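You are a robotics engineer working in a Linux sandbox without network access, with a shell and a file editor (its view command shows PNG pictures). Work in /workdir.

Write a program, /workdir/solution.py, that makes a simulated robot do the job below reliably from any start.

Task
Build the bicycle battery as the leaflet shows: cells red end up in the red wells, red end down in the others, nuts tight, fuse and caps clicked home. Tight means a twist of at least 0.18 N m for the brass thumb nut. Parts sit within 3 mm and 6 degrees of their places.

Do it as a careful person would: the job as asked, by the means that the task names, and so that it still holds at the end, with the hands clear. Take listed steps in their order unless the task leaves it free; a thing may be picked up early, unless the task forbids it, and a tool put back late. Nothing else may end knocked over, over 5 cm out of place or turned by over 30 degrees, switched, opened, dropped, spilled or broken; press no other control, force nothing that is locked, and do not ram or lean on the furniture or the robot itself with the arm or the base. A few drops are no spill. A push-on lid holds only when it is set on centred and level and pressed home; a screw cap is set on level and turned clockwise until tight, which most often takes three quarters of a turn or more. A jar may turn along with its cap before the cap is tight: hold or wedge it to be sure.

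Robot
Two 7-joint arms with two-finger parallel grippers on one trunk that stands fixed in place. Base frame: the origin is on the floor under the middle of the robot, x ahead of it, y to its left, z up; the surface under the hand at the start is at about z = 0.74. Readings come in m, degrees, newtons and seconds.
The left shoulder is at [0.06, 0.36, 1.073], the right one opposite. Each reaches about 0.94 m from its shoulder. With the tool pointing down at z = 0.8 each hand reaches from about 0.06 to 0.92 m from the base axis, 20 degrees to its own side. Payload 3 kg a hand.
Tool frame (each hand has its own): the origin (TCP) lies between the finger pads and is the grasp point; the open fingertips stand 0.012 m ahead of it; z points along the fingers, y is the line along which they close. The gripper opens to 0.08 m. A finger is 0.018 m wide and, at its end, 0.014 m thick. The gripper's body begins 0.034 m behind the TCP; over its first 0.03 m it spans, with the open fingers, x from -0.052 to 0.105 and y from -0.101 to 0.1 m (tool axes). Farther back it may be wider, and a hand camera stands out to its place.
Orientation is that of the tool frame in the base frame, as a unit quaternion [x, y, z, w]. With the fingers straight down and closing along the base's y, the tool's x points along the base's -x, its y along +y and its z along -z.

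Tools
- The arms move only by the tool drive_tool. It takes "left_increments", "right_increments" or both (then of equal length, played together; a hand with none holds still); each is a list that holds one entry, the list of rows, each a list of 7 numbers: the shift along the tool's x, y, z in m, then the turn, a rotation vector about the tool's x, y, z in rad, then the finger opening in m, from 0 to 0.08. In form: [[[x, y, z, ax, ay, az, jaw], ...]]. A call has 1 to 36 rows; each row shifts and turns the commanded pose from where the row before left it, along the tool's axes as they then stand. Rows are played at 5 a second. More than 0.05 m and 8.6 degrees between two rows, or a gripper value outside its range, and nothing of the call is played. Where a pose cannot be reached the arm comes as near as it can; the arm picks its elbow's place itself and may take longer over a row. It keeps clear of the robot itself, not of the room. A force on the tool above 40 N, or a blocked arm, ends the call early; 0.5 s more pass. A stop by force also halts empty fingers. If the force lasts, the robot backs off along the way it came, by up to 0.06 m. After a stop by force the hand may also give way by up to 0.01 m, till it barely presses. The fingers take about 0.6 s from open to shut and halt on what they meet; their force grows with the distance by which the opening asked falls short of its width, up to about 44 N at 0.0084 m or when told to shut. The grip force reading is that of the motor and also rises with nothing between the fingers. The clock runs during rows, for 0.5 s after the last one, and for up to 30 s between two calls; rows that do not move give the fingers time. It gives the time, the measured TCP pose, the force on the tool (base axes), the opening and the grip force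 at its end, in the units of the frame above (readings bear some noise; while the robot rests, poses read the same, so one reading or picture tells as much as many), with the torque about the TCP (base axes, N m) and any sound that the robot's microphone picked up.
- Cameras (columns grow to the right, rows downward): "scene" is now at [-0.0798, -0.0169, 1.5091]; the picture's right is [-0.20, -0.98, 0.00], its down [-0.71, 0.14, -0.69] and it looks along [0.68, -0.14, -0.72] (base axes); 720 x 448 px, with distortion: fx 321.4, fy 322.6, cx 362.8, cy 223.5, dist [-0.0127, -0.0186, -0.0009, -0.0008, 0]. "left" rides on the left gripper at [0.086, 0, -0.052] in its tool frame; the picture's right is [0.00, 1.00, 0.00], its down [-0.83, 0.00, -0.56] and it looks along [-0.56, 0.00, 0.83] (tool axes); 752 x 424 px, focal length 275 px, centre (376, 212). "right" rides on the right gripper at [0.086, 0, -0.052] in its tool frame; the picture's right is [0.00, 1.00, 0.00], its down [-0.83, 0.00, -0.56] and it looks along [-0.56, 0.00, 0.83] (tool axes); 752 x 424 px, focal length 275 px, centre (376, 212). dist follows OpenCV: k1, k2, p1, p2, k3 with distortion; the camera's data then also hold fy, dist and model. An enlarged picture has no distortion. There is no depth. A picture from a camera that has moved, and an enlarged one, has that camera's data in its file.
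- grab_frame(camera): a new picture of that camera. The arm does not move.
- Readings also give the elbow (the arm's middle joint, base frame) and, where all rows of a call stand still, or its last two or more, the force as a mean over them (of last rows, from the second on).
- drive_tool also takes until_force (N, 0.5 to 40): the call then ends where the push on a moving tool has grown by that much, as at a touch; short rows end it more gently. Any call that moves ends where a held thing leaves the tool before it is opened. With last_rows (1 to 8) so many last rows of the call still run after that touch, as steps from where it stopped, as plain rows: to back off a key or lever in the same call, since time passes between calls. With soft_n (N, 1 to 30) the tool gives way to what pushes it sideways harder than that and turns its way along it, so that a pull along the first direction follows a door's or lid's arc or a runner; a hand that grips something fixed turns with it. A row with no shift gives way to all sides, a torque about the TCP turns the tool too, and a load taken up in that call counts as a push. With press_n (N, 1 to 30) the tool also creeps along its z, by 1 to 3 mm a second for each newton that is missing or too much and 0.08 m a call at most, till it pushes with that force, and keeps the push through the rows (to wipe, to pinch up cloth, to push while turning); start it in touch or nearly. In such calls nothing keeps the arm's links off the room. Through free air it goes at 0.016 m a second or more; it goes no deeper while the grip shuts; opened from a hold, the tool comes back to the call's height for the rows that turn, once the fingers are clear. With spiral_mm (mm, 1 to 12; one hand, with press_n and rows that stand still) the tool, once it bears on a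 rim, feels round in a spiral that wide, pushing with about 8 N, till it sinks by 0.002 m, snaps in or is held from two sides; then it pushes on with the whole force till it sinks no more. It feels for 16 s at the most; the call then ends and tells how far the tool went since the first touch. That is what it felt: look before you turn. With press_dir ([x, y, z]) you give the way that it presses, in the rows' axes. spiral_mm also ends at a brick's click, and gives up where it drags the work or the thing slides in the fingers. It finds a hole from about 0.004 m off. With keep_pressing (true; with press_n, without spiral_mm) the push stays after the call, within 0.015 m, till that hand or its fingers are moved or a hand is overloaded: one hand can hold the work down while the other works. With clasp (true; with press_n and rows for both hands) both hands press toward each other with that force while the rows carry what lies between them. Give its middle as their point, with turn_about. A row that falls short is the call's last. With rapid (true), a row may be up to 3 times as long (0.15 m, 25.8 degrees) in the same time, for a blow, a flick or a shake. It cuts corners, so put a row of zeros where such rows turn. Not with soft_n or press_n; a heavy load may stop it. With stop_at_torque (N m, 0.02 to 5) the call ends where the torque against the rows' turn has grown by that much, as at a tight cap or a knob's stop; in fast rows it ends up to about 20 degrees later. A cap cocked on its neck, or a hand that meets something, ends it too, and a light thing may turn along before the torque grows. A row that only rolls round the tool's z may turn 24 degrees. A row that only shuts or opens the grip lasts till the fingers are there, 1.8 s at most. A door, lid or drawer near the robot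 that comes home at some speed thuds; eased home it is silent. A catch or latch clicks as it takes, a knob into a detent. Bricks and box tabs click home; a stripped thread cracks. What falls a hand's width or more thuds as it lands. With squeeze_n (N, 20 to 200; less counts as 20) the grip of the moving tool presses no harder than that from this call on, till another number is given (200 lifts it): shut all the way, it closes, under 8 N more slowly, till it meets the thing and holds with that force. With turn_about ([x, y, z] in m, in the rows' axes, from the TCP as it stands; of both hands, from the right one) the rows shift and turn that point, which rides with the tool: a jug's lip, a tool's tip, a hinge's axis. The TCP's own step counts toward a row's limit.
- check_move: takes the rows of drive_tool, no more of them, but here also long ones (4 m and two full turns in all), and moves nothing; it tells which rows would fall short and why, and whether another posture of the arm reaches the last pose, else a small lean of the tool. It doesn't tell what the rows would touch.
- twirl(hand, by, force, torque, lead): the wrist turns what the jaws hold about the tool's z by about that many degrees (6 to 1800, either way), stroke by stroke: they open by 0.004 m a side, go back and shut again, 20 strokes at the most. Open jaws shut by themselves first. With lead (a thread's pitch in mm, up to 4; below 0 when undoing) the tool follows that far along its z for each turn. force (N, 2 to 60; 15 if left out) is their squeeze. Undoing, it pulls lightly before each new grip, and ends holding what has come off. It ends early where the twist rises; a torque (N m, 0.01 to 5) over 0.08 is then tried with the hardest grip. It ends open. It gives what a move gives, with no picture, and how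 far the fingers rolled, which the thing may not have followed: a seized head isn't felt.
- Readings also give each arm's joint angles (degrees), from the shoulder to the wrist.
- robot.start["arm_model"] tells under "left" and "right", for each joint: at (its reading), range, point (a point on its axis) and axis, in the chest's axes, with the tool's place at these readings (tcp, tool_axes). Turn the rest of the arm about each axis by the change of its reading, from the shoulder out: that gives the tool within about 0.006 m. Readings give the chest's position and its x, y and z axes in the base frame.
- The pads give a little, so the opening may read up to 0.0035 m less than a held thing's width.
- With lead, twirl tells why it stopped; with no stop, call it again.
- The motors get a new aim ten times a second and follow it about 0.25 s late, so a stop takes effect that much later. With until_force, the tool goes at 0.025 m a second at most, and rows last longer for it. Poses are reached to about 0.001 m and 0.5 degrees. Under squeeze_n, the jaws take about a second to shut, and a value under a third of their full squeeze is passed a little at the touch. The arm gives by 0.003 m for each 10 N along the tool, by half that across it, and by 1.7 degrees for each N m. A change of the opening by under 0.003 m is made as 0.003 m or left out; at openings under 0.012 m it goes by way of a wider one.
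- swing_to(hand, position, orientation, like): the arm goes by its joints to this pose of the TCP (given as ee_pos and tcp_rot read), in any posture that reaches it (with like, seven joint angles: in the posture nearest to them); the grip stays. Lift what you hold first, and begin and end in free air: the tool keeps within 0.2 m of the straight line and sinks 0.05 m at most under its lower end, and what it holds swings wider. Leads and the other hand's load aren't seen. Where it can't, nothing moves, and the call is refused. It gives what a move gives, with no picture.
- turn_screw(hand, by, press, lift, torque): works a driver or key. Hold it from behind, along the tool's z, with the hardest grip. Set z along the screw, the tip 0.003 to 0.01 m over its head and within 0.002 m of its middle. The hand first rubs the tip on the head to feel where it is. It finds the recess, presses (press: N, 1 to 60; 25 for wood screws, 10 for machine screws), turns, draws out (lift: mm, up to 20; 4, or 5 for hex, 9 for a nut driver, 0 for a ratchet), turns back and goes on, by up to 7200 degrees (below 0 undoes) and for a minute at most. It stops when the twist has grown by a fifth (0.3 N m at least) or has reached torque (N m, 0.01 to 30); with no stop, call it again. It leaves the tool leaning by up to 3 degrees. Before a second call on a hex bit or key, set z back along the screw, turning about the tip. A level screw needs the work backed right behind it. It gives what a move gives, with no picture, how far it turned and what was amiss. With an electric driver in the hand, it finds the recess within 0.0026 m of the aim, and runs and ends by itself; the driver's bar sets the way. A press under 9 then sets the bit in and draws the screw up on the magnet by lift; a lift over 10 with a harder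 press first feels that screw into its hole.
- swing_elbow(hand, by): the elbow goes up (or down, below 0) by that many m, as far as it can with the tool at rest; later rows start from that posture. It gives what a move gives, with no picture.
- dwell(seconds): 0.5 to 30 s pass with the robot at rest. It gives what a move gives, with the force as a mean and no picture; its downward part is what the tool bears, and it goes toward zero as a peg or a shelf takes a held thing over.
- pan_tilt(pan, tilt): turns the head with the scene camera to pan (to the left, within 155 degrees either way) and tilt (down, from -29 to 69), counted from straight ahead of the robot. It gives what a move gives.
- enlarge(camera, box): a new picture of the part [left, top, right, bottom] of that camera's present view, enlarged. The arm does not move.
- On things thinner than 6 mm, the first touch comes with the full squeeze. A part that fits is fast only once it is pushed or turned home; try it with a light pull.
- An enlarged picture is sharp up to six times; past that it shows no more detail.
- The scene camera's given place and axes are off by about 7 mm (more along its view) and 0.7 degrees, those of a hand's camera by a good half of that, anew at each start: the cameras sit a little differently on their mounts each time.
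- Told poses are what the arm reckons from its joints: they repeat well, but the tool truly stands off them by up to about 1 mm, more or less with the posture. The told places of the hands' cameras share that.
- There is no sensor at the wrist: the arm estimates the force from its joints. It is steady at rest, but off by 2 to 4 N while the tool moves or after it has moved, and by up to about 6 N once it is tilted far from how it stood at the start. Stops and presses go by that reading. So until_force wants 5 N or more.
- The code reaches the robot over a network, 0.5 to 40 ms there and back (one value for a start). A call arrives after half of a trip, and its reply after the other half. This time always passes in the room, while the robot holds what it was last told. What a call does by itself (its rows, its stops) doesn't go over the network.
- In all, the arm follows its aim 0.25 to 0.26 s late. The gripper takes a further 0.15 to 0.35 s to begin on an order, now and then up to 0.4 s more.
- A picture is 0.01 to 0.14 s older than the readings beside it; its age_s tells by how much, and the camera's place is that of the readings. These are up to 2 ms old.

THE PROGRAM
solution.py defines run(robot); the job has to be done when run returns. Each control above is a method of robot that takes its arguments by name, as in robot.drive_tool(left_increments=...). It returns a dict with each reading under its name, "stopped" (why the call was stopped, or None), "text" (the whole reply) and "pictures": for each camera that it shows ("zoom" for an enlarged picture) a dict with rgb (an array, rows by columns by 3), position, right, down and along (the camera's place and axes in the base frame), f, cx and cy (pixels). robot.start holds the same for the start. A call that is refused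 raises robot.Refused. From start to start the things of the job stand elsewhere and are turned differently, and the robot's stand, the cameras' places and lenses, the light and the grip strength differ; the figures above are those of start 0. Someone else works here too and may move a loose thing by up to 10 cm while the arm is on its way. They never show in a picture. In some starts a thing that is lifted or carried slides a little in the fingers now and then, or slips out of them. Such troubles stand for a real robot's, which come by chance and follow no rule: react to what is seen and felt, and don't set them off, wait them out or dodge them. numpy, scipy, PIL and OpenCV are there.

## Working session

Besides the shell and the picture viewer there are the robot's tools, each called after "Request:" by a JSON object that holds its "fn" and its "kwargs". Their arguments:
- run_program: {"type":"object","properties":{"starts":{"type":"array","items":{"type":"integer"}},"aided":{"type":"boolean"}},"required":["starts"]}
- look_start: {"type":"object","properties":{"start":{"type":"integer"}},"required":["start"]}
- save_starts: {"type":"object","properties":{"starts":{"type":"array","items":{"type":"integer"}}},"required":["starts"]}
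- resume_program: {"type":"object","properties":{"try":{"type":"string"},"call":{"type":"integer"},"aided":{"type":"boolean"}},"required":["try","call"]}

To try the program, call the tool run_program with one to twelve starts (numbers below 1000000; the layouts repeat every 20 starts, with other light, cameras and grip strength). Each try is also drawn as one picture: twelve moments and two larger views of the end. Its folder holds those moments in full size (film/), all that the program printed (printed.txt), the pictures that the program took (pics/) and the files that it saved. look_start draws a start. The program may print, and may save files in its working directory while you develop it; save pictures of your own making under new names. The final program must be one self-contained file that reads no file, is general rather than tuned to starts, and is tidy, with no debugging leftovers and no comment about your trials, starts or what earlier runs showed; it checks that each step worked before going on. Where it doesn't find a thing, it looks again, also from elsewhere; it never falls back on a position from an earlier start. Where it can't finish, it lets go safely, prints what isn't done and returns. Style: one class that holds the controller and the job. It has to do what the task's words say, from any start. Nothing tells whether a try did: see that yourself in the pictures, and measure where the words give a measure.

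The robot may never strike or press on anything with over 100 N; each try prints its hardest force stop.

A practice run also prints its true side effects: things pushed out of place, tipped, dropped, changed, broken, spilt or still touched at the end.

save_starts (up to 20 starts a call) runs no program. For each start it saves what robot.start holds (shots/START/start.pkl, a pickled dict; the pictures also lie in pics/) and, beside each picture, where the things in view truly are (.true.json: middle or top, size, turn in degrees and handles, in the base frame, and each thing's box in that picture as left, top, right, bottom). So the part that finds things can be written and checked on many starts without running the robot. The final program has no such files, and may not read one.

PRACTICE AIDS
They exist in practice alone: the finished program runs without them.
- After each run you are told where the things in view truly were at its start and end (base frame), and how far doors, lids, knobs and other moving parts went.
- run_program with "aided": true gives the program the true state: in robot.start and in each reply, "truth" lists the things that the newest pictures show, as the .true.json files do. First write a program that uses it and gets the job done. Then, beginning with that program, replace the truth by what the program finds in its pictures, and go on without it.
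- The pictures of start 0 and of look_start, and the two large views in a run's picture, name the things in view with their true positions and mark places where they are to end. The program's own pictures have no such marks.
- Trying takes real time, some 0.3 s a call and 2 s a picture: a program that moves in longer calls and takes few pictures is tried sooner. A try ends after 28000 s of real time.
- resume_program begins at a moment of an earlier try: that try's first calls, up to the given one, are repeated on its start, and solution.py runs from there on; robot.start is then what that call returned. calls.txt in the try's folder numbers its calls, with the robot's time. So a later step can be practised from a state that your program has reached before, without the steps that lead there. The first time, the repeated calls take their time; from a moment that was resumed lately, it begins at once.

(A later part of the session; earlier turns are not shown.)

```bash
cd /workdir && cat src/d_arm.py && sed -n 1,330p src/e_job.py
```

```text
# -------------------------------------------------------------------------------------- the arms


class Arm:
    """The kinematics of one arm, from the robot's own model of it."""

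    def __init__(self, model, chest):
        self.rest = np.array(model["at"], float)
        self.limits = np.array(model["range"], float)
        self.points = carry(chest, 1000 * np.array(model["point"]))
        self.axes = np.array(model["axis"]) @ chest[:3, :3].T
        self.axes /= np.linalg.norm(self.axes, axis=1, keepdims=True)
        self.tool = pose(1000 * np.array(model["tcp"]))
        self.tool[:3, :3] = Rotation.from_matrix(np.array(model["tool_axes"]).T).as_matrix()
        self.tool = chest @ self.tool
        self.shoulder = self.points[0]
        self.senses = np.sign(self.axes[[0, 6], 2])

    def forward(self, joints):
        """For rows of joint angles: the tool's poses and the joints' points and axes."""
        turn, shift = np.tile(np.eye(3), (len(joints), 1, 1)), np.zeros((len(joints), 3))
        points, axes = [], []
        for point, axis, angle in zip(self.points, self.axes, (joints - self.rest).T):
            points.append(turn @ point + shift)
            axes.append(turn @ axis)
            turn = turn @ Rotation.from_rotvec(angle[:, None] * axis, degrees=True).as_matrix()
            shift = points[-1] - turn @ point
        tools = np.tile(np.eye(4), (len(joints), 1, 1))
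        tools[:, :3, :3], tools[:, :3, 3] = turn, shift
        return tools @ self.tool, np.stack(points, 1), np.stack(axes, 1)

    def bearing(self, tcp):
        return math.degrees(math.atan2(tcp[1, 3] - self.shoulder[1], tcp[0, 3] - self.shoulder[0]))

    def heading(self, tcp):
        """The tool's yaw, counted the way that the wrist can turn to it."""
        middle = self.bearing(tcp) + self.senses[1] * self.limits[6].mean()
        return middle + wrap(yaw_of(tcp) - middle)

    def solve(self, goals):
        """Easy postures for the goals, and by how many degrees each keeps off the joints' limits."""
        goals = np.array(goals)
        joints = np.array([[self.senses[0] * self.bearing(g), 25, 0, 105, 0, 45,
                            self.senses[1] * (self.heading(g) - self.bearing(g))] for g in goals])
        low, high = self.limits[:, 0].copy(), self.limits[:, 1]
        low[3] = 28
        for ease in [0.3] * 24 + [0] * 6:
            tools, points, axes = self.forward(joints)
            turn = Rotation.from_matrix(goals[:, :3, :3] @ tools[:, :3, :3].transpose(0, 2, 1)).as_rotvec()
            miss = np.c_[(goals - tools)[:, :3, 3] / 300, turn]
            slope = np.concatenate([np.cross(axes, tools[:, None, :3, 3] - points) / 300, axes], 2)
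            wish = np.maximum(low + 35 - joints, 0) - np.maximum(joints - high + 35, 0)
            wish = ease * np.radians(2 * wish - joints * (0, 0, 1, 0, 0.5, 0, 0))
            pull = np.linalg.solve(slope.transpose(0, 2, 1) @ slope + 0.003 * np.eye(6),
                                   (miss - np.einsum("nj,njk->nk", wish, slope))[..., None])
            step = np.degrees(wish + (slope @ pull)[..., 0])
            joints += step / np.maximum(np.abs(step).max(1, keepdims=True) / 20, 1)
            joints = np.clip(joints, low, high)
        room = np.minimum(joints - low, high - joints).min(1)
        return joints, np.where(np.linalg.norm(miss, axis=1) < 0.004, room, -1.0)

    def drawn_in(self, tcp):
        """The same attitude of the tool, at a distance from the shoulder at which the arm moves freely."""
        out = tcp[:2, 3] - self.shoulder[:2]
        return at(*(out * (560 / norm(out) - 1))) @ tcp

    def path(self, start, goal, step, turn=8.4):
        """Poses from start to goal, a row apart."""
        first, last = self.heading(start), self.heading(goal)
        leaning = at(yaw=-first) @ start
        lean = twist(inv(leaning) @ at(yaw=-last) @ goal)[3:]
        shift = goal[:3, 3] - start[:3, 3]
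        count = max(1, math.ceil(max(norm(shift) / step, (abs(last - first) + norm(lean)) / turn)))
        poses = []
        for share in np.arange(1, count + 1) / count:
            poses.append(at(yaw=first + share * (last - first)) @ leaning @ pose(turn=share * lean))
            poses[-1][:3, 3] = start[:3, 3] + share * shift
        return poses


# --------------------------------------------------------------------------------------- the job

CLEAR = 885.0  # over this height there is nothing on the table but the leaflet
LOOKOUTS = [[("left", at(570, 180, 1254) @ downward(0, 28)), ("right", at(570, -240, 1254) @ downward(0, 28))],
            [("right", at(630, -170, 1120) @ downward(15, 20)), ("left", at(630, 150, 1120) @ downward(-15, 20))],
            [("left", at(400, 100, 1150) @ downward(-20, 34)), ("right", at(400, -100, 1150) @ downward(20, 34))],
            [("right", at(500, -480, 1200) @ downward(-20, 28)), ("left", at(500, 440, 1200) @ downward(20, 28))]]
TILES = [None] + [(94 + 282 * u, 159 * v, 376 + 282 * u, 159 + 159 * v) for u in (0, 1) for v in (0, 1)]
TIGHT = 0.21  # N m, with a margin
MARGINS = {20: 0, 10: 1, 5: 3, 2: 8}  # room around the hand, and the cost of having no more

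Load = namedtuple("Load", "hand kind pose width")
Way = namedtuple("Way", "cost frame tool lift")


class Trouble(Exception):
    """A step went wrong; the table is looked over before it is tried again."""


class Job:
    """Controls the robot and builds the battery."""

    def __init__(self, robot):
        self.robot, self.reading, self.heard = robot, dict(robot.start), ""
        chest = pose(1000 * np.array(self.reading["chest position"]))
        self.arm = {hand: Arm(self.reading["arm_model"][hand], chest) for hand in HANDS}
        self.jaw = {hand: self.opening(hand) for hand in HANDS}
        self.lens = {hand: robot.grab_frame(camera=hand)["pictures"][hand] for hand in HANDS}
        self.mount = {hand: inv(self.tcp(hand)) @ camera_pose(self.lens[hand]) for hand in HANDS}
        self.calibrated, self.mapped, self.astray, self.out = False, False, False, set(HANDS)
        self.todo, self.built, self.things = list(STEPS), [], []
        self.base = self.load = None
        self.wood = self.free = np.zeros(MAP_SIZE, bool)
        self.doubts, self.balked, self.sweeps = [], [], []

    def run(self):
        tries, sure = 0, False
        while self.todo and tries < 20:
            left, tries = len(self.todo), tries + 1
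            try:
                if not sure or not (self.load or self.mapped and self.loose()):
                    self.survey()
                sure = True
                self.advance()
            except (Trouble, self.robot.Refused) as trouble:
                print(f"{self.todo[0][0]}: {trouble}")
                sure = False
            if len(self.todo) < left:
                tries, self.balked = 0, []
        self.finish()

    def advance(self):
        """Brings the next part to its seat, or to a place from which that can be done."""
        if not self.calibrated:
            self.calibrate()
        elif self.load:
            self.put()
        elif (self.astray or not self.loose()) and self.search_seats():
            return
        elif self.loose():
            self.take()
        else:
            raise Trouble("it is not found")

    def finish(self):
        try:
            if self.load:
                self.set_down(self.rests())
        except (Trouble, self.robot.Refused):
            self.let_go()
        try:
            for hand in list(self.out):
                self.park(hand)
        except (Trouble, self.robot.Refused) as trouble:
            print(trouble)
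        missing = [f"{count} x {kind}" for kind, count in Counter(kind for kind, _ in self.todo).items()]
        print("Not done: " + ", ".join(missing) if missing else "The battery is built.")

    # ------------------------------------------------------------------------------- readings

    def note(self, reply):
        self.reading.update(reply)
        self.heard += "".join(line for line in reply["text"].splitlines() if line.startswith("heard"))

    def tcp(self, hand):
        frame = pose(1000 * np.array(self.reading[hand + "_ee_pos"], float))
        frame[:3, :3] = Rotation.from_quat(self.reading[hand + "_tcp_rot"]).as_matrix()
        return frame

    def opening(self, hand):
        return float(np.clip(1000 * self.reading[hand + "_gripper_width"], 0, 80))

    def clicked(self):
        return "snap" in self.heard or "click" in self.heard

    def picture(self, hand, window=None):
        if window is None:
            picture = self.robot.grab_frame(camera=hand)["pictures"][hand]
        else:
            picture = self.robot.enlarge(camera=hand, box=[int(v) for v in window])["pictures"]["zoom"]
        return View(picture, hand, self.tcp(hand), self.opening(hand), self.mount[hand])

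    def close_up(self, hand, *bodies, rim=8.0):
        """An enlarged picture that shows the bodies and a rim around them."""
        lens = self.lens[hand]
        full, centre = np.array(lens["rgb"].shape[1::-1]), (lens["cx"], lens["cy"])
        local = carry(inv(self.tcp(hand) @ self.mount[hand]), np.vstack([corners(*body) for body in bodies]))
        scale = lens["f"] / np.maximum(local[:, 2:], 20)
        low = np.clip((scale * (local[:, :2] - rim)).min(0) + centre, 0, full)
        high = np.clip((scale * (local[:, :2] + rim)).max(0) + centre, 0, full)
        zoom = np.clip(((high - low) / full).max(), 0.22, 1)
        size = np.round(full * zoom)
        corner = np.round(np.clip((low + high - size) / 2, 0, full - size))
        return self.picture(hand, None if zoom > 0.93 else [*corner, *(corner + size)])

    # --------------------------------------------------------------------------------- moving

    def play(self, hand, poses, **options):
        """Drives the tool through poses a row apart. Tells whether it got to the last."""
        moves = [twist(inv(a) @ b) for a, b in zip([self.tcp(hand), *poses], poses)]
        rows = [[*map(float, move[:3] / 1000), *map(math.radians, move[3:]), self.jaw[hand] / 1000] for move in moves]
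        for first in range(0, len(rows), 36):
            self.note(self.robot.drive_tool(**{hand + "_increments": [rows[first:first + 36]]}, **options))
            error = twist(inv(poses[first:first + 36][-1]) @ self.tcp(hand))
            if self.reading["stopped"] or norm(error[:3]) > 10 or norm(error[3:]) > 4:
                return False
        return True

    def move(self, hand, *goals, step=45.0, **options):
        poses = [self.tcp(hand)]
        for goal in goals:
            poses += self.arm[hand].path(poses[-1], goal, step)
        return self.play(hand, poses[1:] + poses[-1:], **options)

    def set_jaw(self, hand, opening, **options):
        self.jaw[hand] = float(min(opening, 80))
        self.play(hand, [self.tcp(hand)] * 2, **options)

    def lower(self, hand, goal, force=10):
        """Goes over a pose and feels its way down to it."""
        over = raised(goal, max(self.tcp(hand)[2, 3] - goal[2, 3], 0))
        if np.abs(twist(inv(over) @ self.tcp(hand))).max() > 3:
            self.move(hand, over, step=15)
        self.move(hand, over, goal, step=5, until_force=force)
        if self.tcp(hand)[2, 3] > goal[2, 3] + 2.5:
            self.balked.append((hand, goal))
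            raise Trouble("something is in the way")

    def settle(self, hand, goal):
        """Brings the tool to a pose close by as exactly as the arm can."""
        for _ in range(4):
            error = twist(inv(goal) @ self.tcp(hand))
            if norm((self.tcp(hand) - goal)[:2, 3]) < 0.3 and norm(error[:3]) < 1 and norm(error[3:]) < 0.35:
                break
            self.move(hand, raised(goal, 1.5), goal)

    def swing(self, hand, goal):
        """Goes to a pose in free air by the joints, into an easy posture."""
        self.note(self.robot.swing_to(
            hand=hand, position=(goal[:3, 3] / 1000).tolist(), like=self.arm[hand].solve([goal])[0][0].tolist(),
            orientation=Rotation.from_matrix(goal[:3, :3]).as_quat().tolist()))

    def bulk(self, hand):
        """Points on a hand and its load, in the tool frame."""
        if not self.holds(hand):
            return hand_points(self.jaw[hand])
        shell = outline(SHAPE[self.load.kind], np.zeros(3), 8)[0]
        return np.r_[hand_points(self.load.width), carry(self.load.pose, shell)]

    def aloft(self, hand, frame):
        """A tool's pose, raised till the hand and its load are over the things on the table."""
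        return raised(frame, max(0, CLEAR - carry(frame, self.bulk(hand))[:, 2].min()))

    def rise(self, hand):
        start, goal = self.tcp(hand), self.aloft(hand, self.tcp(hand))
        if goal[2, 3] > start[2, 3] + 8:
            self.move(hand, raised(start, 3), raised(start, 8), goal, step=20)
            self.check_load()
            if self.tcp(hand)[2, 3] < goal[2, 3] - 10:
                raise Trouble("the hand can't rise")

    def travel(self, hand, goal, jaw=None, parking=False):
        """Goes over everything to a pose aloft of the goal, with the other hand out of the way."""
        for other in set() if parking else self.out - {hand}:
            self.park(other)
        self.out.add(hand)
        self.rise(hand)
        self.jaw[hand] = self.jaw[hand] if jaw is None else float(min(jaw, 80))
        arm, goal = self.arm[hand], self.aloft(hand, goal)
        if np.abs(arm.solve([self.tcp(hand)])[0][0] - self.reading[hand + "_joint angles"]).max() > 35:
            self.move(hand, raised(self.aloft(hand, self.tcp(hand)), 50))
            self.swing(hand, self.tcp(hand))
        stops = [self.tcp(hand), goal]
        if arm.solve(arm.path(*stops, 45))[1].min() < 3:
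            stops[1:1] = [arm.drawn_in(stop) for stop in stops]
        path = [frame for leg in zip(stops, stops[1:]) for frame in arm.path(*leg, 15)]
        lift = self.terrain().lift(path, self.bulk(hand), 20).max()
        stops = [raised(stop, lift + 5) for stop in stops] + [goal] if lift > 0 else stops[1:]
        arrived = self.move(hand, *stops)
        self.check_load()
        if not arrived:
            self.balked.append((hand, goal))
            raise Trouble(f"the {hand} arm didn't get there")

    def park(self, hand):
        self.travel(hand, at(330, HANDS[hand] * 560, 1150) @ downward(HANDS[hand] * 30), parking=True)
        self.out.discard(hand)

    # ------------------------------------------------------------------------ what stands where

    def holds(self, hand):
        return self.load is not None and self.load.hand == hand

    def held_body(self):
        return self.load and (self.tcp(self.load.hand) @ self.load.pose, SHAPE[self.load.kind])

    def loose(self):
        """The parts on the table that suit the next step."""
        return [thing for thing in self.things if thing.kind == self.todo[0][0]]

    def seats(self):
        return [step for step in self.todo if step[0] == self.todo[0][0]]

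    def battery(self):
        return SHAPE["base"] + [prism for kind, seat in self.built for prism in placed(SHAPE[kind], seat)]

    def bodies(self, but=None):
        bodies = [thing.body for thing in self.things if thing is not but]
        return bodies if self.base is None else bodies + [(self.base, self.battery())]

    def terrain(self, but=None):
        on_tray = but is not None and but.spread is ASKEW
        return Terrain(self.bodies(but), self.wood, TRAY_TOP if on_tray else WOOD_TOP)

    def survey(self):
        """Looks over the table, from more places while a big thing or the next part is missing."""
        self.sweeps, self.mapped = [], self.load is None
        for lookouts in LOOKOUTS:
            for hand, tool in lookouts:
                if not self.holds(hand):
                    with suppress(Trouble):
                        self.travel(hand, tool, jaw=80)
                    self.sweeps.append([self.picture(hand, tile) for tile in TILES])
            missing = self.identify()
            if not any(missing[kind] for kind in ("leaflet", "base", "cover", "holder", "board", self.todo[0][0])):
                return
        if missing["base"]:
            raise Trouble("the base is not found")

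    def identify(self):
        """Finds the things in the survey's pictures. Tells how many of each kind are missing."""
        tops = [TopView(views) for views in self.sweeps]
        wanted = Counter(["leaflet", "base"] + [kind for kind, _ in self.todo[self.load is not None:]])
        self.things = find_things(tops, [LEAFLET], wanted, self.trust)
        for base in find_things(tops, [battery_look(self.built, self.base)], wanted, self.trust, self.battery()):
            self.base = base.pose
        for looks in LOOKS:
            self.things += find_things(tops, looks, wanted, self.trust)
        free = np.max([top.shows(TABLE, "table") & top.table for top in tops], 0)
        wood = np.max([top.shows(WOOD_TOP - 6, "wood orange") & top.table for top in tops], 0)
        self.free = cv2.morphologyEx(free, cv2.MORPH_CLOSE, np.ones((3, 3))) > 0
        self.wood = cv2.morphologyEx(wood * ~self.free, cv2.MORPH_OPEN, np.ones((3, 3))) > 0
        return wanted

    def trust(self, thing):
        """Less for a thing at a place where a close look has shown none of its kind."""
        return 0.8 ** sum(kind == thing.kind and norm((place - thing.middle)[:2]) < 15 for kind, place in self.doubts)

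    def calibrate(self):
        """Finds how each hand's camera sits on its mount, from pictures of the base."""
        for hand in sorted(HANDS, key=lambda hand: hand not in self.out):
            arm, views = self.arm[hand], []
            bearing, away = arm.bearing(self.base), norm(self.base[:2, 3] - arm.shoulder[:2])
            for turn, height, back in ((0, 230, 150), (-85, 270, 0), (-85, 160, 0), (85, 160, 0), (85, 270, 0)):
                place = at(*arm.shoulder[:2], TABLE + height, bearing) @ at(min(away - 20, 720) - back)
                tool = place @ downward(turn)
                self.travel(hand, raised(tool, self.terrain().lift([tool], self.bulk(hand), 20)[0]), jaw=80)
                views.append(self.close_up(hand, (self.base, self.battery()), rim=15))
            found = Fit(self.base, 0, 0)
            for reach in (10, 2):
                found = fit(views, self.battery(), at(*found.pose[:2, 3], TABLE, yaw_of(found.pose)),
                            (10, 10, 0.05, 0.05, 0.05, 3), reach, mount_spread=(4, 4, 5, 0.5, 0.5, 0.5))
            if min(fit([view], self.battery(), found.pose, [0.01] * 6, 0).support for view in views) < 0.3:
                raise Trouble("the base is not where it was seen")
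            self.base, self.mount[hand] = found.pose, views[0].mount
        for view in sum(self.sweeps, []):
            view.mount = self.mount[view.hand]
        self.identify()
        self.calibrated = True

    def locate_battery(self, hand, kind):
        """Looks at the battery. Gives its pose by the part on which a part of this kind sits."""
        view = self.close_up(hand, (self.base, self.battery()))
        others = [thing.body for thing in self.things] + [self.held_body()] * self.holds(hand)
        whole = fit([view], self.battery(), self.base, (3, 3, 0.3, 0.05, 0.05, 2), 4, others)
        if whole.support < 0.35:
            raise Trouble("the battery is not where it was seen")
        parts = [(name, placed(SHAPE[name], seat)) for name, seat in [("base", at())] + self.built]
        host = SITS_ON.get(kind, "base")
        others += [(whole.pose, shape) for name, shape in parts if name != host]
        found = fit([view], dict(parts)[host], whole.pose, (0.6, 0.6, 0.2, 0.05, 0.05, 0.4), 1.2, others)
        self.base = at(*whole.pose[:2, 3], TABLE, yaw_of(whole.pose))
        return at(*found.pose[:2, 3], TABLE, yaw_of(found.pose))

    # ------------------------------------------------------------------------------- planning

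    def ways(self, kind, frames, holds, terrain, seating):
        """For each hand and grip, the best way to be at a part that is in one of these poses."""
        handling, options, best = HANDLING[kind], [], {}
        most_lift, most_slant = (handling.drop, handling.lean) if seating else (handling.slack, 50)
        most_lift += 1 if self.load else 0
        wound = 170 if seating and kind == "nut" else 0
        for index, grip in enumerate(holds):
            tools = [(frame, frame @ grip.tool) for frame in frames if slant_of(frame @ grip.tool) <= most_slant]
            if not tools:
                continue
            slants = np.radians([slant_of(tool) for _, tool in tools])
            floor = np.maximum(TABLE + 13 * np.cos(slants) + 8 * np.sin(slants) - [t[2, 3] for _, t in tools], 0)
            points = hand_points(min(grip.width + handling.play, 80))
            lifts = np.array([terrain.lift([tool for _, tool in tools], points, margin) for margin in MARGINS])
            costs = np.array(list(MARGINS.values()))[:, None] + 2 * (lifts - floor) / (most_lift + 2)
            costs[lifts > floor + most_lift] = np.inf
            options += [(index, Way(cost.min() + grip.cost, frame, tool, lift[cost.argmin()]))
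                        for (frame, tool), cost, lift in zip(tools, costs.T, lifts.T) if cost.min() < np.inf]
        for hand, arm in self.arm.items() if options else []:
            tools = [raised(way.tool, lift) for _, way in options for lift in (way.lift, 965 - way.tool[2, 3])]
            rooms = arm.solve(tools)[1].reshape(-1, 2).min(1)
            for (index, way), room in zip(options, rooms):
                cost = (way.cost + max(0, 25 - room) / 4 + abs(arm.heading(way.tool) - arm.bearing(way.tool) - wound) / 60
                        + 10 * sum(one == hand and norm(twist(inv(tool) @ way.tool)[[0, 1, 3, 4, 5]]) < 20
```

```bash
cd /workdir && sed -n 331,700p src/e_job.py
```

```text
                                   for one, tool in self.balked))
                if room > 6 and ((hand, index) not in best or cost < best[hand, index].cost):
                    best[hand, index] = way._replace(cost=cost)
        return best

    def ways_at(self, frame, holds, terrain, seating):
        kind = self.todo[0][0]
        return self.ways(kind, [frame @ turn for turn in symmetries(kind)], holds, terrain, seating)

    def seat_costs(self):
        """For each hand and grip, what it costs to put the next part on a seat."""
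        terrain, costs = self.terrain(), {}
        for kind, seat in self.seats():
            for key, way in self.ways_at(self.base @ seat, grips(kind), terrain, True).items():
                costs[key] = min(costs.get(key, np.inf), way.cost)
        return costs

    def rests(self):
        """Poses in which the next part can be left on a free place of the table."""
        kind = self.todo[0][0]
        room = CELL * cv2.distanceTransform(np.uint8(self.free & (self.terrain().height <= TABLE)), cv2.DIST_L2, 5)
        places = MAP_CORNER + CELL * np.mgrid[:MAP_SIZE[0], :MAP_SIZE[1]].transpose(1, 2, 0)
        size = max(math.hypot(SHAPE[kind][0].half_x, SHAPE[kind][0].half_y), 25)
        merit = np.where(room > size + 12, np.minimum(room - size, 60), -np.inf)
        merit -= np.linalg.norm(places - (480, 0), axis=2) / 6
        lies = [] if kind == "fuse" else [at(yaw=yaw) for yaw in range(0, 180, 180 if SHAPE[kind][0].round else 45)]
        if kind in ("fuse", "red cell", "blue cell"):
            lies += [at(yaw=yaw) @ sideways(kind) for yaw in range(0, 360, 45)]
        frames = []
        while merit.max() > -np.inf and len(frames) < 4 * len(lies):
            place = places[np.unravel_index(merit.argmax(), MAP_SIZE)]
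            frames += [at(*place, TABLE) @ lie for lie in lies]
            merit[np.linalg.norm(places - place, axis=2) < 110] = -np.inf
        return frames

    def relays(self, costs):
        """Each rest with the cost of going on from it. Lowers the grips' costs by going over rests."""
        terrain, frames = self.terrain(), self.rests()
        ways = [self.ways_at(frame, grips(self.todo[0][0]), terrain, False) for frame in frames]
        for _ in range(3):
            onward = [min((way.cost + costs.get(key, np.inf) + 15 for key, way in one.items()), default=np.inf)
                      for one in ways]
            for one, cost in zip(ways, onward):
                for key, way in one.items():
                    costs[key] = min(costs.get(key, np.inf), way.cost + cost)
        return frames, onward

    def load_way(self, frames, seating):
        """The best way to bring the load into one of these poses, or None."""
        hand, kind, held, width = self.load
        return self.ways(kind, frames, [Grip(inv(held), width, 0)], self.terrain(), seating).get((hand, 0))

    # --------------------------------------------------------------------------- taking a part

    def take(self):
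        kind, onward = self.todo[0][0], self.seat_costs()
        holds = grips(kind)
        picks = [(thing, key, way) for thing in self.loose()
                 for key, way in self.ways_at(thing.pose, holds, self.terrain(thing), False).items()]
        if not any(key in onward for _, key, _ in picks):
            self.relays(onward)
        totals = [way.cost + onward.get(key, np.inf) + 3 * (key[0] not in self.out) for _, key, way in picks]
        if min(totals, default=np.inf) == np.inf:
            raise Trouble("no hand can take it")
        thing, (hand, index), way = picks[np.argmin(totals)]
        thing.pose, grip = way.frame, holds[index]
        self.travel(hand, way.tool, jaw=grip.width + HANDLING[kind].play)
        views = []
        for height in (25, 0):
            views.append(self.close_up(hand, thing.body, rim=6 if views else 14))
            found = thing.locate(views, self.bodies(thing), reach=6 if height else 2)
            if found.support < 0.45 or not has_its_colour(kind, found.pose, views[-1]):
                self.doubts.append((kind, thing.middle))
                raise Trouble("it is not where it was seen")
            thing.pose = found.pose
            way = self.ways(kind, [thing.pose], [grip], self.terrain(thing), False).get((hand, 0))
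            if way is None:
                return
            self.lower(hand, raised(way.tool, way.lift + height), force=10 if height else 7)
        self.grasp(hand, thing, grip)

    def grasp(self, hand, thing, grip):
        """Shuts the jaws on a part and measures how it sits in them, while it still stands."""
        self.set_jaw(hand, 0, squeeze_n=HANDLING[thing.kind].squeeze)
        if not 0.7 * grip.width - 1 < self.opening(hand) < grip.width + 3:
            self.balked.append((hand, self.tcp(hand)))
            self.doubts.append((thing.kind, thing.middle))
            self.set_jaw(hand, grip.width + HANDLING[thing.kind].play)
            raise Trouble("the jaws didn't take it")
        view = self.close_up(hand, thing.body)
        tilt = 3 if thing.spread is ASKEW else 0.3
        found = fit([view], thing.shape, thing.pose, (2, 2, tilt, tilt, tilt, 4), 3, self.bodies(thing))
        self.things.remove(thing)
        self.astray = True
        self.load = Load(hand, thing.kind, inv(view.tcp) @ found.pose, self.opening(hand))
        self.rise(hand)
        self.put()

    def check_load(self):
        if self.load and self.opening(self.load.hand) < self.load.width - 4:
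            self.load = None
            raise Trouble("it slipped out of the fingers")

    def measure_load(self):
        """Follows the load if it has slid in the fingers. Tells whether its pose is known."""
        guess, shape = self.held_body()
        view, others = self.close_up(self.load.hand, (guess, shape), rim=10), self.bodies()
        best = steady = fit([view], shape, guess, (0.15, 0.3, 0.15, 0.4, 0.15, 0.3), 1, others, view.tcp)
        for slide, turn in product((0, 5), (0, 6, -6, 15, -15)):
            if best.support < 0.8:
                slid = view.tcp @ pose((0, 0, slide), (0, turn, 0)) @ self.load.pose
                found = fit([view], shape, slid, (3, 0.3, 2, 0.5, 3, 0.5), 3, others, view.tcp)
                best = found if found.support > max(best.support, steady.support + 0.1) else best
        if best.support > 0.4:
            self.load = self.load._replace(pose=inv(view.tcp) @ best.pose)
        return best.support > 0.4

    # -------------------------------------------------------------------------- putting it down

    def put(self):
        kind = self.load.kind
        ways = [(self.load_way([self.base @ step[1] @ turn for turn in symmetries(kind)], True), step)
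                for step in self.seats()]
        ways = [(way, step) for way, step in ways if way]
        if ways:
            self.insert(*min(ways, key=lambda pair: pair[0].cost))
        else:
            self.set_down(*self.relays(self.seat_costs()))

    def set_down(self, frames, onward=None):
        """Leaves the load on the table in the handiest of these poses."""
        hand, kind = self.load[:2]
        ways = [self.load_way([frame @ turn for turn in symmetries(kind)], False) for frame in frames]
        totals = [way.cost + cost if way else np.inf for way, cost in zip(ways, onward or [0] * len(ways))]
        if min(totals, default=np.inf) == np.inf:
            raise Trouble("there is no place for it")
        way = ways[np.argmin(totals)]
        self.travel(hand, way.tool)
        self.lower(hand, raised(way.tool, way.lift + 12))
        self.move(hand, raised(way.tool, way.lift + 4), raised(way.tool, way.lift - 1), step=3, until_force=6)
        self.check_load()
        self.things.append(Thing(kind, way.frame))
        self.astray = False
        self.let_go()
        self.rise(hand)

    def let_go(self):
        load, self.load = self.load, None
        if load:
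            self.set_jaw(load.hand, load.width + HANDLING[load.kind].play)

    def peek(self, hand, tool, aside):
        """Goes to where the camera sees the battery past the load."""
        tools = [self.aloft(hand, self.base @ at(y=e * aside) @ inv(self.base) @ tool) for e in ENDS]
        lifts = self.terrain().lift(tools, self.bulk(hand), 10)
        tools = [raised(tool, lift) for tool, lift in zip(tools, lifts)]
        self.travel(hand, tools[np.argmax(np.minimum(self.arm[hand].solve(tools)[1], 40) - lifts / 4)])

    def insert(self, way, step):
        """Brings the load over its seat, by the camera, and lowers it onto it."""
        hand, kind = self.load[:2]
        handling, target = HANDLING[kind], inv(self.base) @ way.frame
        self.peek(hand, way.tool, handling.aside)
        if not self.measure_load():
            self.set_down(self.rests())
            raise Trouble("it sits oddly in the fingers")
        for _ in range(1 if handling.aside else 2):
            way = self.load_way([self.locate_battery(hand, kind) @ target], True)
            if way is None:
                return
            if handling.aside:
                self.travel(hand, way.tool)
            if self.tcp(hand)[2, 3] > way.tool[2, 3] + handling.entry + 7:
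                self.lower(hand, raised(way.tool, handling.entry + 4))
        self.heard = ""
        if not self.push_in(way):
            raise Trouble("it didn't go in")
        if kind == "nut":
            self.screw_down(hand, step)
        self.let_go()
        self.confirm(hand, step)

    def push_in(self, way):
        """Lowers the load onto its seat, centring it anew if it catches. Tells whether it may be let go."""
        hand, kind = self.load[:2]
        handling, tight = HANDLING[kind], kind in SITS_ON
        top, end = handling.entry + 3, -9 if tight else way.lift or -2.5
        for _ in range(3):
            self.settle(hand, raised(way.tool, top))
            heights = {height for height in [*np.arange(top - 2, top - 11, -2), end + 4, end + 2] if end < height < top}
            self.move(hand, *[raised(way.tool, height) for height in sorted(heights | {end}, reverse=True)],
                      step=2 if tight else 5, until_force=handling.push)
            self.check_load()
            if tight and not self.clicked():
                self.measure_load()
            part = self.held_body()[0]
            if self.clicked() or (part - way.frame)[2, 3] < (3.5 if tight else handling.drop + 2.5) and tilt_of(part) < 8:
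                return True
            top = self.tcp(hand)[2, 3] - way.tool[2, 3] + 1
        return tight and self.sticks()

    def sticks(self):
        """Tries with a light pull whether the load's seat has a hold on it, and if so puts it back."""
        hand, kind = self.load[:2]
        low = self.tcp(hand)
        self.move(hand, raised(low, 7), step=1.5, until_force=7)
        host = next(step for step in self.built if step[0] == SITS_ON[kind])
        holds = self.tcp(hand)[2, 3] < low[2, 3] + 5 or (self.height_over_seat(hand, host, 6) or 0) > 3
        if holds:
            self.move(hand, low, step=1.5, until_force=12)
        return holds

    def confirm(self, hand, step):
        """Presses a part home where it needs that, and ticks its step off if it then sits right."""
        kind = step[0]
        self.rise(hand)
        for force in (24, 30, 36, None):
            height = self.height_over_seat(hand, step, HANDLING[kind].entry / 2)
            if height is None:
                raise Trouble("it is not on its seat")
            if height < 2.2 and (kind not in SITS_ON or self.clicked() or force is None and height < 1):
                break
            if force is None or kind in ("nut", "spacer"):
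                raise Trouble("it doesn't go down")
            hand = self.press(hand, step, force)
        self.todo = [other for other in self.todo if other is not step]
        self.built.append(step)
        self.mapped &= kind != "board"
        self.astray = False

    def height_over_seat(self, hand, step, likely):
        """How far a part stands over its seat, looked for there and at a likely height; None if it is not seen."""
        kind, seat = step[0], self.base @ step[1]
        view = self.close_up(hand, (seat, SHAPE[kind]), rim=20)
        rest = [other for other in [("base", at()), *self.built] if other is not step]
        others = [(self.base @ place, SHAPE[name]) for name, place in rest]
        others += [thing.body for thing in self.things] + [self.held_body()] * self.holds(hand)
        best = best_of(fit([view], SHAPE[kind], raised(seat, up), (0.6, 0.6, 3, 0.5, 0.5, 0.5), 2.5, others)
                       for up in (0, likely))
        if kind == "fuse" and best.support < 0.65:
            tipped = [seat @ pose((-tip / 12, 0, 4), (0, tip, 0)) for tip in (-24, -12, 12, 24)]
            best = best_of([best] + [fit([view], SHAPE[kind], one, (2, 2, 2, 5, 5, 5), 2.5, others) for one in tipped])
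        return (best.pose - seat)[2, 3] if best.support > 0.55 and has_its_colour(kind, best.pose, view) else None

    def press(self, hand, step, force):
        """Pushes a part down with the shut fingers of this hand or, if need be, the other. Tells which."""
        kind, seat = step
        top = max(prism.high for prism in SHAPE[kind] if prism.x == 0)
        frames = [self.base @ seat @ turn for turn in symmetries(kind)]
        tips = Grip(at(z=top + 12) @ downward(90), -HANDLING[kind].play, 0)
        ways = self.ways(kind, frames, [tips], self.terrain(), True)
        if not ways:
            raise Trouble("no hand can press it")
        hand = hand if (hand, 0) in ways else next(iter(ways))[0]
        tool = ways[hand, 0].tool
        self.travel(hand, tool, jaw=40)
        tool = self.locate_battery(hand, kind) @ inv(self.base) @ tool
        self.jaw[hand] = 0.0
        self.move(hand, raised(tool, self.tcp(hand)[2, 3] - tool[2, 3]), raised(tool, -14), step=2, until_force=force)
        self.jaw[hand] = 40.0
        self.rise(hand)
        return hand

    def search_seats(self):
        """Looks whether a part that went astray is on a seat, and goes on with it there. Tells if so."""
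        kind = self.todo[0][0]
        for step in self.seats():
            ways = self.ways_at(self.base @ step[1], grips(kind), self.terrain(), True)
            if ways:
                (hand, index), way = min(ways.items(), key=lambda item: item[1].cost)
                self.travel(hand, way.tool, jaw=grips(kind)[index].width + HANDLING[kind].play)
                self.locate_battery(hand, kind)
                if self.height_over_seat(hand, step, HANDLING[kind].entry) is not None:
                    if kind == "nut":
                        self.screw_down(hand, step)
                    self.confirm(hand, step)
                    return True
        self.astray = False
        return False

    # ------------------------------------------------------------------------------- the nuts

    def roll(self, hand, start, axis, by, step, lead=0.0, **options):
        """Turns the tool from a pose clockwise about an upright axis, going down by the lead in each turn."""
        angles = np.linspace(0, by, math.ceil(abs(by) / step) + 1)
        poses = [at(*axis, -lead * a / 360, -a) @ at(*-axis) @ start for a in angles]
        return self.play(hand, poses + poses[-1:], **options)

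    def screw_down(self, hand, step):
        """Turns a nut down its stud, stroke by stroke, till it is tight.

        The twist is the torque that goes when the jaws open. The fingers slide round a tight nut
        before the battery turns along.
        """
        for _ in range(16):
            if not self.load:
                self.regrip(hand, step)
            axis = self.held_body()[0][:2, 3]
            room = self.arm[hand].limits[6, 1] - 25 - self.reading[hand + "_joint angles"][6]
            if not self.roll(hand, raised(self.tcp(hand), -0.7), axis, room, 12, THREAD, stop_at_torque=0.3):
                self.roll(hand, self.tcp(hand), axis, 12, 3)
            torque = self.reading[hand + "_ft_torque"][2]
            self.let_go()
            if torque - self.reading[hand + "_ft_torque"][2] > TIGHT:
                return
        raise Trouble("it doesn't get tight")

    def regrip(self, hand, step):
        """Winds the open hand back and takes the nut on its stud."""
        tool, handling = self.tcp(hand), HANDLING["nut"]
        back = self.arm[hand].limits[6, 0] + 20 - self.reading[hand + "_joint angles"][6]
        self.roll(hand, tool, tool[:2, 3], min(back, -1), 23.9)
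        seat = self.locate_battery(hand, "nut") @ step[1]
        height = self.height_over_seat(hand, step, min((tool - seat)[2, 3] - handling.height, handling.entry))
        if height is None:
            raise Trouble("it is not on its stud")
        nut = raised(seat, height)
        goal = at(*nut[:3, 3] + (0, 0, handling.height)) @ downward(yaw_of(self.tcp(hand)))
        if self.tcp(hand)[2, 3] > goal[2, 3] + 4:
            self.lower(hand, raised(goal, 2))
        self.settle(hand, goal)
        self.set_jaw(hand, 0, squeeze_n=handling.squeeze)
        self.load = Load(hand, "nut", inv(self.tcp(hand)) @ nut, 2 * SHAPE["nut"][0].half_x)
        self.check_load()


def run(robot):
    Job(robot).run()
```

```bash
cd /workdir && cat dev/log.py dev/part.py dev/lg.py dev/ed.py dev/br dev/sv.py; ls runs | tail -20
```

```text
import pickle, sys, time, traceback
np.set_printoptions(precision=2, suppress=True, linewidth=220)
LENS = np.array([[0, -0.8290, -0.5592, 86], [1, 0, 0, 0], [0, -0.5592, 0.8290, -52], [0, 0, 0, 1]])
LOG={'views':[],'fits':[],'states':[]}; CALLS=[0]; QUIET=[False]
_fit=fit
def fit(views,shape,guess,spread,reach,bodies=(),axes=np.eye(4),mount_spread=None):
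    r=_fit(views,shape,guess,spread,reach,bodies,axes,mount_spread)
    if not QUIET[0]:
        f=sys._getframe(1)
        while f.f_code.co_name in('locate','best_of','<listcomp>','<genexpr>'): f=f.f_back
        LOG['fits'].append(dict(tag=f.f_code.co_name,views=[v.n for v in views],shape=[tuple(p) for p in shape],guess=guess,pose=r.pose,support=r.support,count=r.count,spread=tuple(spread),reach=reach,axes=axes,mount=views[0].mount,bodies=[(a,[tuple(p) for p in b]) for a,b in bodies]))
        d=twist(inv(guess)@r.pose)
        print(f"      fit#{len(LOG['fits'])-1} {f.f_code.co_name} v{views[-1].n} s={r.support:.2f} n={r.count} d={r.pose[:3,3]-guess[:3,3]} r={d[3:]}")
    return r
class Counting:
    def __init__(s,r): s.r=r; s.start=r.start; s.Refused=r.Refused; CALLS[0]=CALL0
    def __getattr__(s,n):
        def call(**k):
            CALLS[0]+=1
            try: return getattr(s.r,n)(**k)
            except s.Refused as e: print('   REFUSED',n,e); raise
        return call
KEEP=('mount','calibrated','out','base','wood','free','doubts','jaw')
class Dev(Job):
    def p(s,*a): print(f"[{s.reading['time_s']:.0f}s c{CALLS[0]}]",*a)
    def picture(s,hand,window=None):
        v=super().picture(hand,window); v.n=len(LOG['views']); d=dict(v.__dict__)
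        d['rgb']=cv2.imencode('.jpg',v.rgb.astype(np.uint8),[cv2.IMWRITE_JPEG_QUALITY,96,cv2.IMWRITE_JPEG_SAMPLING_FACTOR,cv2.IMWRITE_JPEG_SAMPLING_FACTOR_444])[1]; d['call']=CALLS[0]; d['tag']=sys._getframe(2).f_code.co_name
        LOG['views'].append(d); return v
    def note(s,reply):
        super().note(reply)
        t=[l for l in reply['text'].split('\n') if l and not l.startswith(('left_','right_','chest','head','time_s','right joints','left joints','stopped in row'))]
        if t: print('      >>',[l[:200] for l in t])
    def play(s,h,poses,**k):
        ok=super().play(h,poses,**k); f=sys._getframe(1)
        while f.f_code.co_name in('move','roll','set_jaw'): f=f.f_back
        if not ok or k: print(f"      play c{CALLS[0]} {f.f_code.co_name} {h} ok={ok} {k} z={s.tcp(h)[2,3]:.1f} err={s.tcp(h)[:3,3]-poses[-1][:3,3]} rot={twist(inv(poses[-1])@s.tcp(h))[3:]} F={s.reading[h+'_contact_force']} T={s.reading[h+'_ft_torque']} jaw={s.opening(h):.1f}/{s.reading[h+'_gripper_force']:.0f}N {str(s.reading['stopped'])[:90]}")
        return ok
    def swing(s,h,g):
        q=s.reading[h+'_joint angles']; super().swing(h,g); s.p('   swing',h,q,'->',s.reading[h+'_joint angles'])
    def identify(s):
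        QUIET[0]=True; t=time.process_time()
        try: m=super().identify()
        finally: QUIET[0]=False
        s.p(f'identify {time.process_time()-t:.0f}s missing',dict(+m),'base',None if s.base is None else (s.base[:2,3],round(yaw_of(s.base),1)))
        print('      '+' '.join(f"{t.kind[:3]}{t.quality*100:.0f}({t.middle[0]:.0f},{t.middle[1]:.0f})" for t in s.things)); s.snap('identify'); return m
    def calibrate(s):
        super().calibrate(); s.p('calibrated',{h:np.r_[m[:3,3],twist(inv(LENS)@m)[3:]] for h,m in s.mount.items()}); s.snap('calibrated')
    def grasp(s,h,thing,grip):
        s.p('GRASP',thing.kind,h,'at',thing.middle,'tilt %.0f slant %.0f'%(tilt_of(thing.pose),slant_of(s.tcp(h))),'grip',twist(grip.tool)[:3],'q',np.round(s.reading[h+'_joint angles'])); super().grasp(h,thing,grip)
    def insert(s,way,step):
        s.p('INSERT',step[0],step[1][:2,3],'cost %.1f lift %.1f slant %.0f'%(way.cost,way.lift,slant_of(way.tool)),'held',(s.load.pose@at(z=HANDLING[step[0]].height))[:3,3]); super().insert(way,step)
    def let_go(s):
        l=s.load
        if l: a=np.array(s.reading[l.hand+'_ft_torque'])
        super().let_go()
        if l and l.kind=='nut': print('      >> twist %.2f'%(a[2]-s.reading[l.hand+'_ft_torque'][2]),a-s.reading[l.hand+'_ft_torque'],'yaw %.1f'%yaw_of(s.base))
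    def set_down(s,*a):
        s.p('SET DOWN',s.load.kind); super().set_down(*a); s.snap('set down')
    def confirm(s,h,step):
        super().confirm(h,step); s.p('DONE',step[0],len(s.built),'base',s.base[:2,3],round(yaw_of(s.base),1)); s.snap('done '+step[0])
    def snap(s,tag):
        st={k:getattr(s,k) for k in KEEP}; st.update(things=[(t.kind,t.pose,t.spread is ASKEW) for t in s.things],built=[[x is b for x in STEPS].index(True) for b in s.built],load=s.load and tuple(s.load))
        import zlib
        LOG['states'].append((CALLS[0],tag,zlib.compress(pickle.dumps(st))))
    def restore(s,blob):
        import zlib,base64
        st=pickle.loads(zlib.decompress(base64.b64decode(blob)))
        for k in KEEP: setattr(s,k,st[k])
        s.things=[Thing(k,p,ASKEW if a else LEVEL) for k,p,a in st['things']]; s.built=[STEPS[i] for i in st['built']]; s.todo=[x for i,x in enumerate(STEPS) if i not in st['built']]
        s.load=st['load'] and Load(*st['load'])
        if abs(s.mount['left'][0,3])<20: s.mount={h:LENS@m for h,m in s.mount.items()}; s.calibrated=False
        first=[True]; survey=s.survey
        def skip():
            if first[0] and (s.loose() or s.load) and not RESURVEY: first[0]=False; s.mapped=True
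            else: survey()
        s.survey=skip
CALL0=0; STATE=None; RESURVEY=False; EXPERIMENT=None
def run(robot):
    j=Dev(Counting(robot)); t=time.time()
    if STATE: j.restore(STATE)
    try: EXPERIMENT(j) if EXPERIMENT else j.run()
    except Exception: traceback.print_exc(file=sys.stdout)
    finally: pickle.dump(LOG,open('log.pkl','wb')); j.p('END real %.0fs cpu %.0fs'%(time.time()-t,time.process_time()))

class Stop(Exception): pass
def EXPERIMENT(j):
    first=[x for x in j.todo if x[0] in('spacer','holder','board','fuse','cover')]
    j.todo=first+[x for x in j.todo if not any(x is y for y in first)]
    adv=j.advance
    def advance():
        if j.todo[0][0]=='red cell': raise Stop
        adv()
    j.advance=advance
    try: j.run()
    except Stop: print('PART DONE')
exec(open('/workdir/dev/sv.py').read())
import zlib,base64
class Run:
    def __init__(s,run):
        s.dir=glob.glob(f'/workdir/runs/{run}*')[0]; L=pickle.load(open(s.dir+'/log.pkl','rb')); s.views,s.fits,s.states=L['views'],L['fits'],L['states']
        for f in s.fits: f['shape']=[Prism(*p) for p in f['shape']]; f['bodies']=[(a,[Prism(*p) for p in b]) for a,b in f['bodies']]
    def view(s,n,mount=None):
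        d=dict(s.views[n]); d['rgb']=cv2.imdecode(d['rgb'],1); v=mkview(d)
        if mount is not None: v.mount=mount
        if 'told' in d: v.mount=inv(v.tcp)@d['told']@v.mount
        return v
    def fv(s,k): return [s.view(n,s.fits[k]['mount']) for n in s.fits[k]['views']]
    def draw(s,k):
        f=s.fits[k]; v=s.fv(k)[-1]; im=u8(v); _,px,n=v.edges(f['pose'],f['shape'],f['bodies'])
        if len(px):
            off,ok=v.step_near(px,n,3)
            for u,g in zip(px,ok&(abs(off)<1.5)): cv2.circle(im,tuple(np.round(u*16).astype(int)),18,(0,255,255) if g else (255,0,255),-1,cv2.LINE_AA,4)
        return im
    def show(s,items,cols=2,scale=1):
        mont([u8(s.view(int(k[1:]))) if str(k)[0]=='v' else s.draw(int(k)) for k in items],'/workdir/v/a.png',cols=cols,scale=scale,labels=[k if str(k)[0]=='v' else f"#{k} {s.fits[int(k)]['tag']} {s.fits[int(k)]['support']:.2f}" for k in items])
    def state(s,call): return [b for c,t,b in s.states if c==call][-1]
if __name__=='__main__' and len(sys.argv)>2 and sys.argv[0].endswith('lg.py'):
    R=Run(sys.argv[1])
    if sys.argv[2]=='state': open('/tmp/state.py','w').write('\nSTATE=%r\nCALL0=%s\n'%(base64.b64encode(R.state(int(sys.argv[3]))),sys.argv[3]))
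    else: it=sys.argv[2:]; R.show(it,2 if len(it)<=6 else 3,1 if len(it)<=6 else .68)
def sub(p,a,b):
    s=open(p).read(); assert s.count(a)==1,(p,a,s.count(a)); open(p,'w').write(s.replace(a,b))
def meth(name,new,p='/workdir/src/e_job.py'):
    """replace a whole method"""
    import re
    s=open(p).read(); m=re.search(r'^    def '+name+r'\(.*?(?=^    def |^    # ---|^    @|^\S|\Z)',s,re.S|re.M); assert m,name
    tail=m.group(0)[len(m.group(0).rstrip('\n')):]
    open(p,'w').write(s[:m.start()]+(new.strip('\n')+tail if new else '')+s[m.end():])
G='/workdir/src/a_geometry.py'; V='/workdir/src/b_view.py'; S='/workdir/src/c_survey.py'; P='/workdir/src/c_parts.py'; J='/workdir/src/e_job.py'; A='/workdir/src/d_arm.py'
#!/bin/bash
# brief log: one line per step
python3 - "$@" <<'P'
import sys,re,glob
for f in sorted(glob.glob(f'/workdir/runs/{sys.argv[1]}*/printed.txt')):
    print('==',f); line=''
    for l in open(f):
        l=l.rstrip()
        m=re.match(r'\s+fit#(\d+) (\w+) v\d+ s=([\d.]+) n=(\d+) d=\[(.*?)\] r=\[(.*?)\]',l)
        if m:
            d=[float(x) for x in m[5].split()]
            line+=f" {m[2][0].upper()}{m[1]}:{float(m[3])*100:.0f}"+(f"(z{d[2]:.1f})" if m[2][0]=='h' else f"({max(map(abs,d)):.1f})"); continue
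        if l.startswith('      play'):
            if 'ok=False' in l: line+=' STOP['+l.split()[2]+' '+re.search(r'z=[\d.]+',l)[0]+']'
            continue
        if l.startswith('      >>'): line+=' '+l.strip()[3:70]; continue
        if 'GRASP' in l: m=re.search(r'GRASP (.*?) (left|right).*tilt (\d+) slant (\d+)',l); line+=f" <{m[2][0]} sl{m[4]}>"; continue
        if 'INSERT' in l: line+=' <in '+re.search(r'lift \S+',l)[0][5:]+'>'; continue
        if 'swing' in l: line+=' SWING'; continue
        if 'DONE' in l: print(l.split(' base')[0],line); line=''; continue
        if l.startswith('      ') and '(' in l and len(sys.argv)<3: continue
        if line: print('   ',line); line=''
        print(l[:200])
P
exec(open('/workdir/dev/rd.py').read())
from mos import load, mosaic
import json,os
def sweeps(s):
    out=[]
    for l in load(s)[:2]:
        T=np.eye(4); T[:3,3]=1000*l['pose'][0]; T[:3,:3]=l['pose'][1]
        out.append([View(p,l['hand'],T,80,inv(T)@camera_pose(p)) for p in l['pics']])
    return out
def mosview(s,k):
    l=load(s)[k]; T=np.eye(4); T[:3,3]=1000*l['pose'][0]; T[:3,:3]=l['pose'][1]
    p=dict(l['pics'][1]); p['rgb']=mosaic(l['pics']); return View(p,l['hand'],T,80,inv(T)@camera_pose(p))
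def ray(v,u):
    d=v.camera[:3,:3]@np.r_[(np.array(u,float)-v.centre)/v.f,1]; return v.camera[:3,3],d
def onz(v,u,z):
    c,d=ray(v,u); return c+d*(z-c[2])/d[2]
def truth(s):
    T={}
    for p in glob.glob(f'/workdir/shots/{s%20}/pics/*.true.json'):
        for t in json.load(open(p))['things']: T[(t['name'],tuple(t['centre']))]=t
    return list(T.values())
009_start57
009_start58
009_start59
010_start0
011_start0
012_start0
013_start0
014_start0
015_start0
016_start0
017_start0
018_start0
019_start0
020_start0
021_start61
021_start62
022_start64
022_start65
022_start67
022_start69
```

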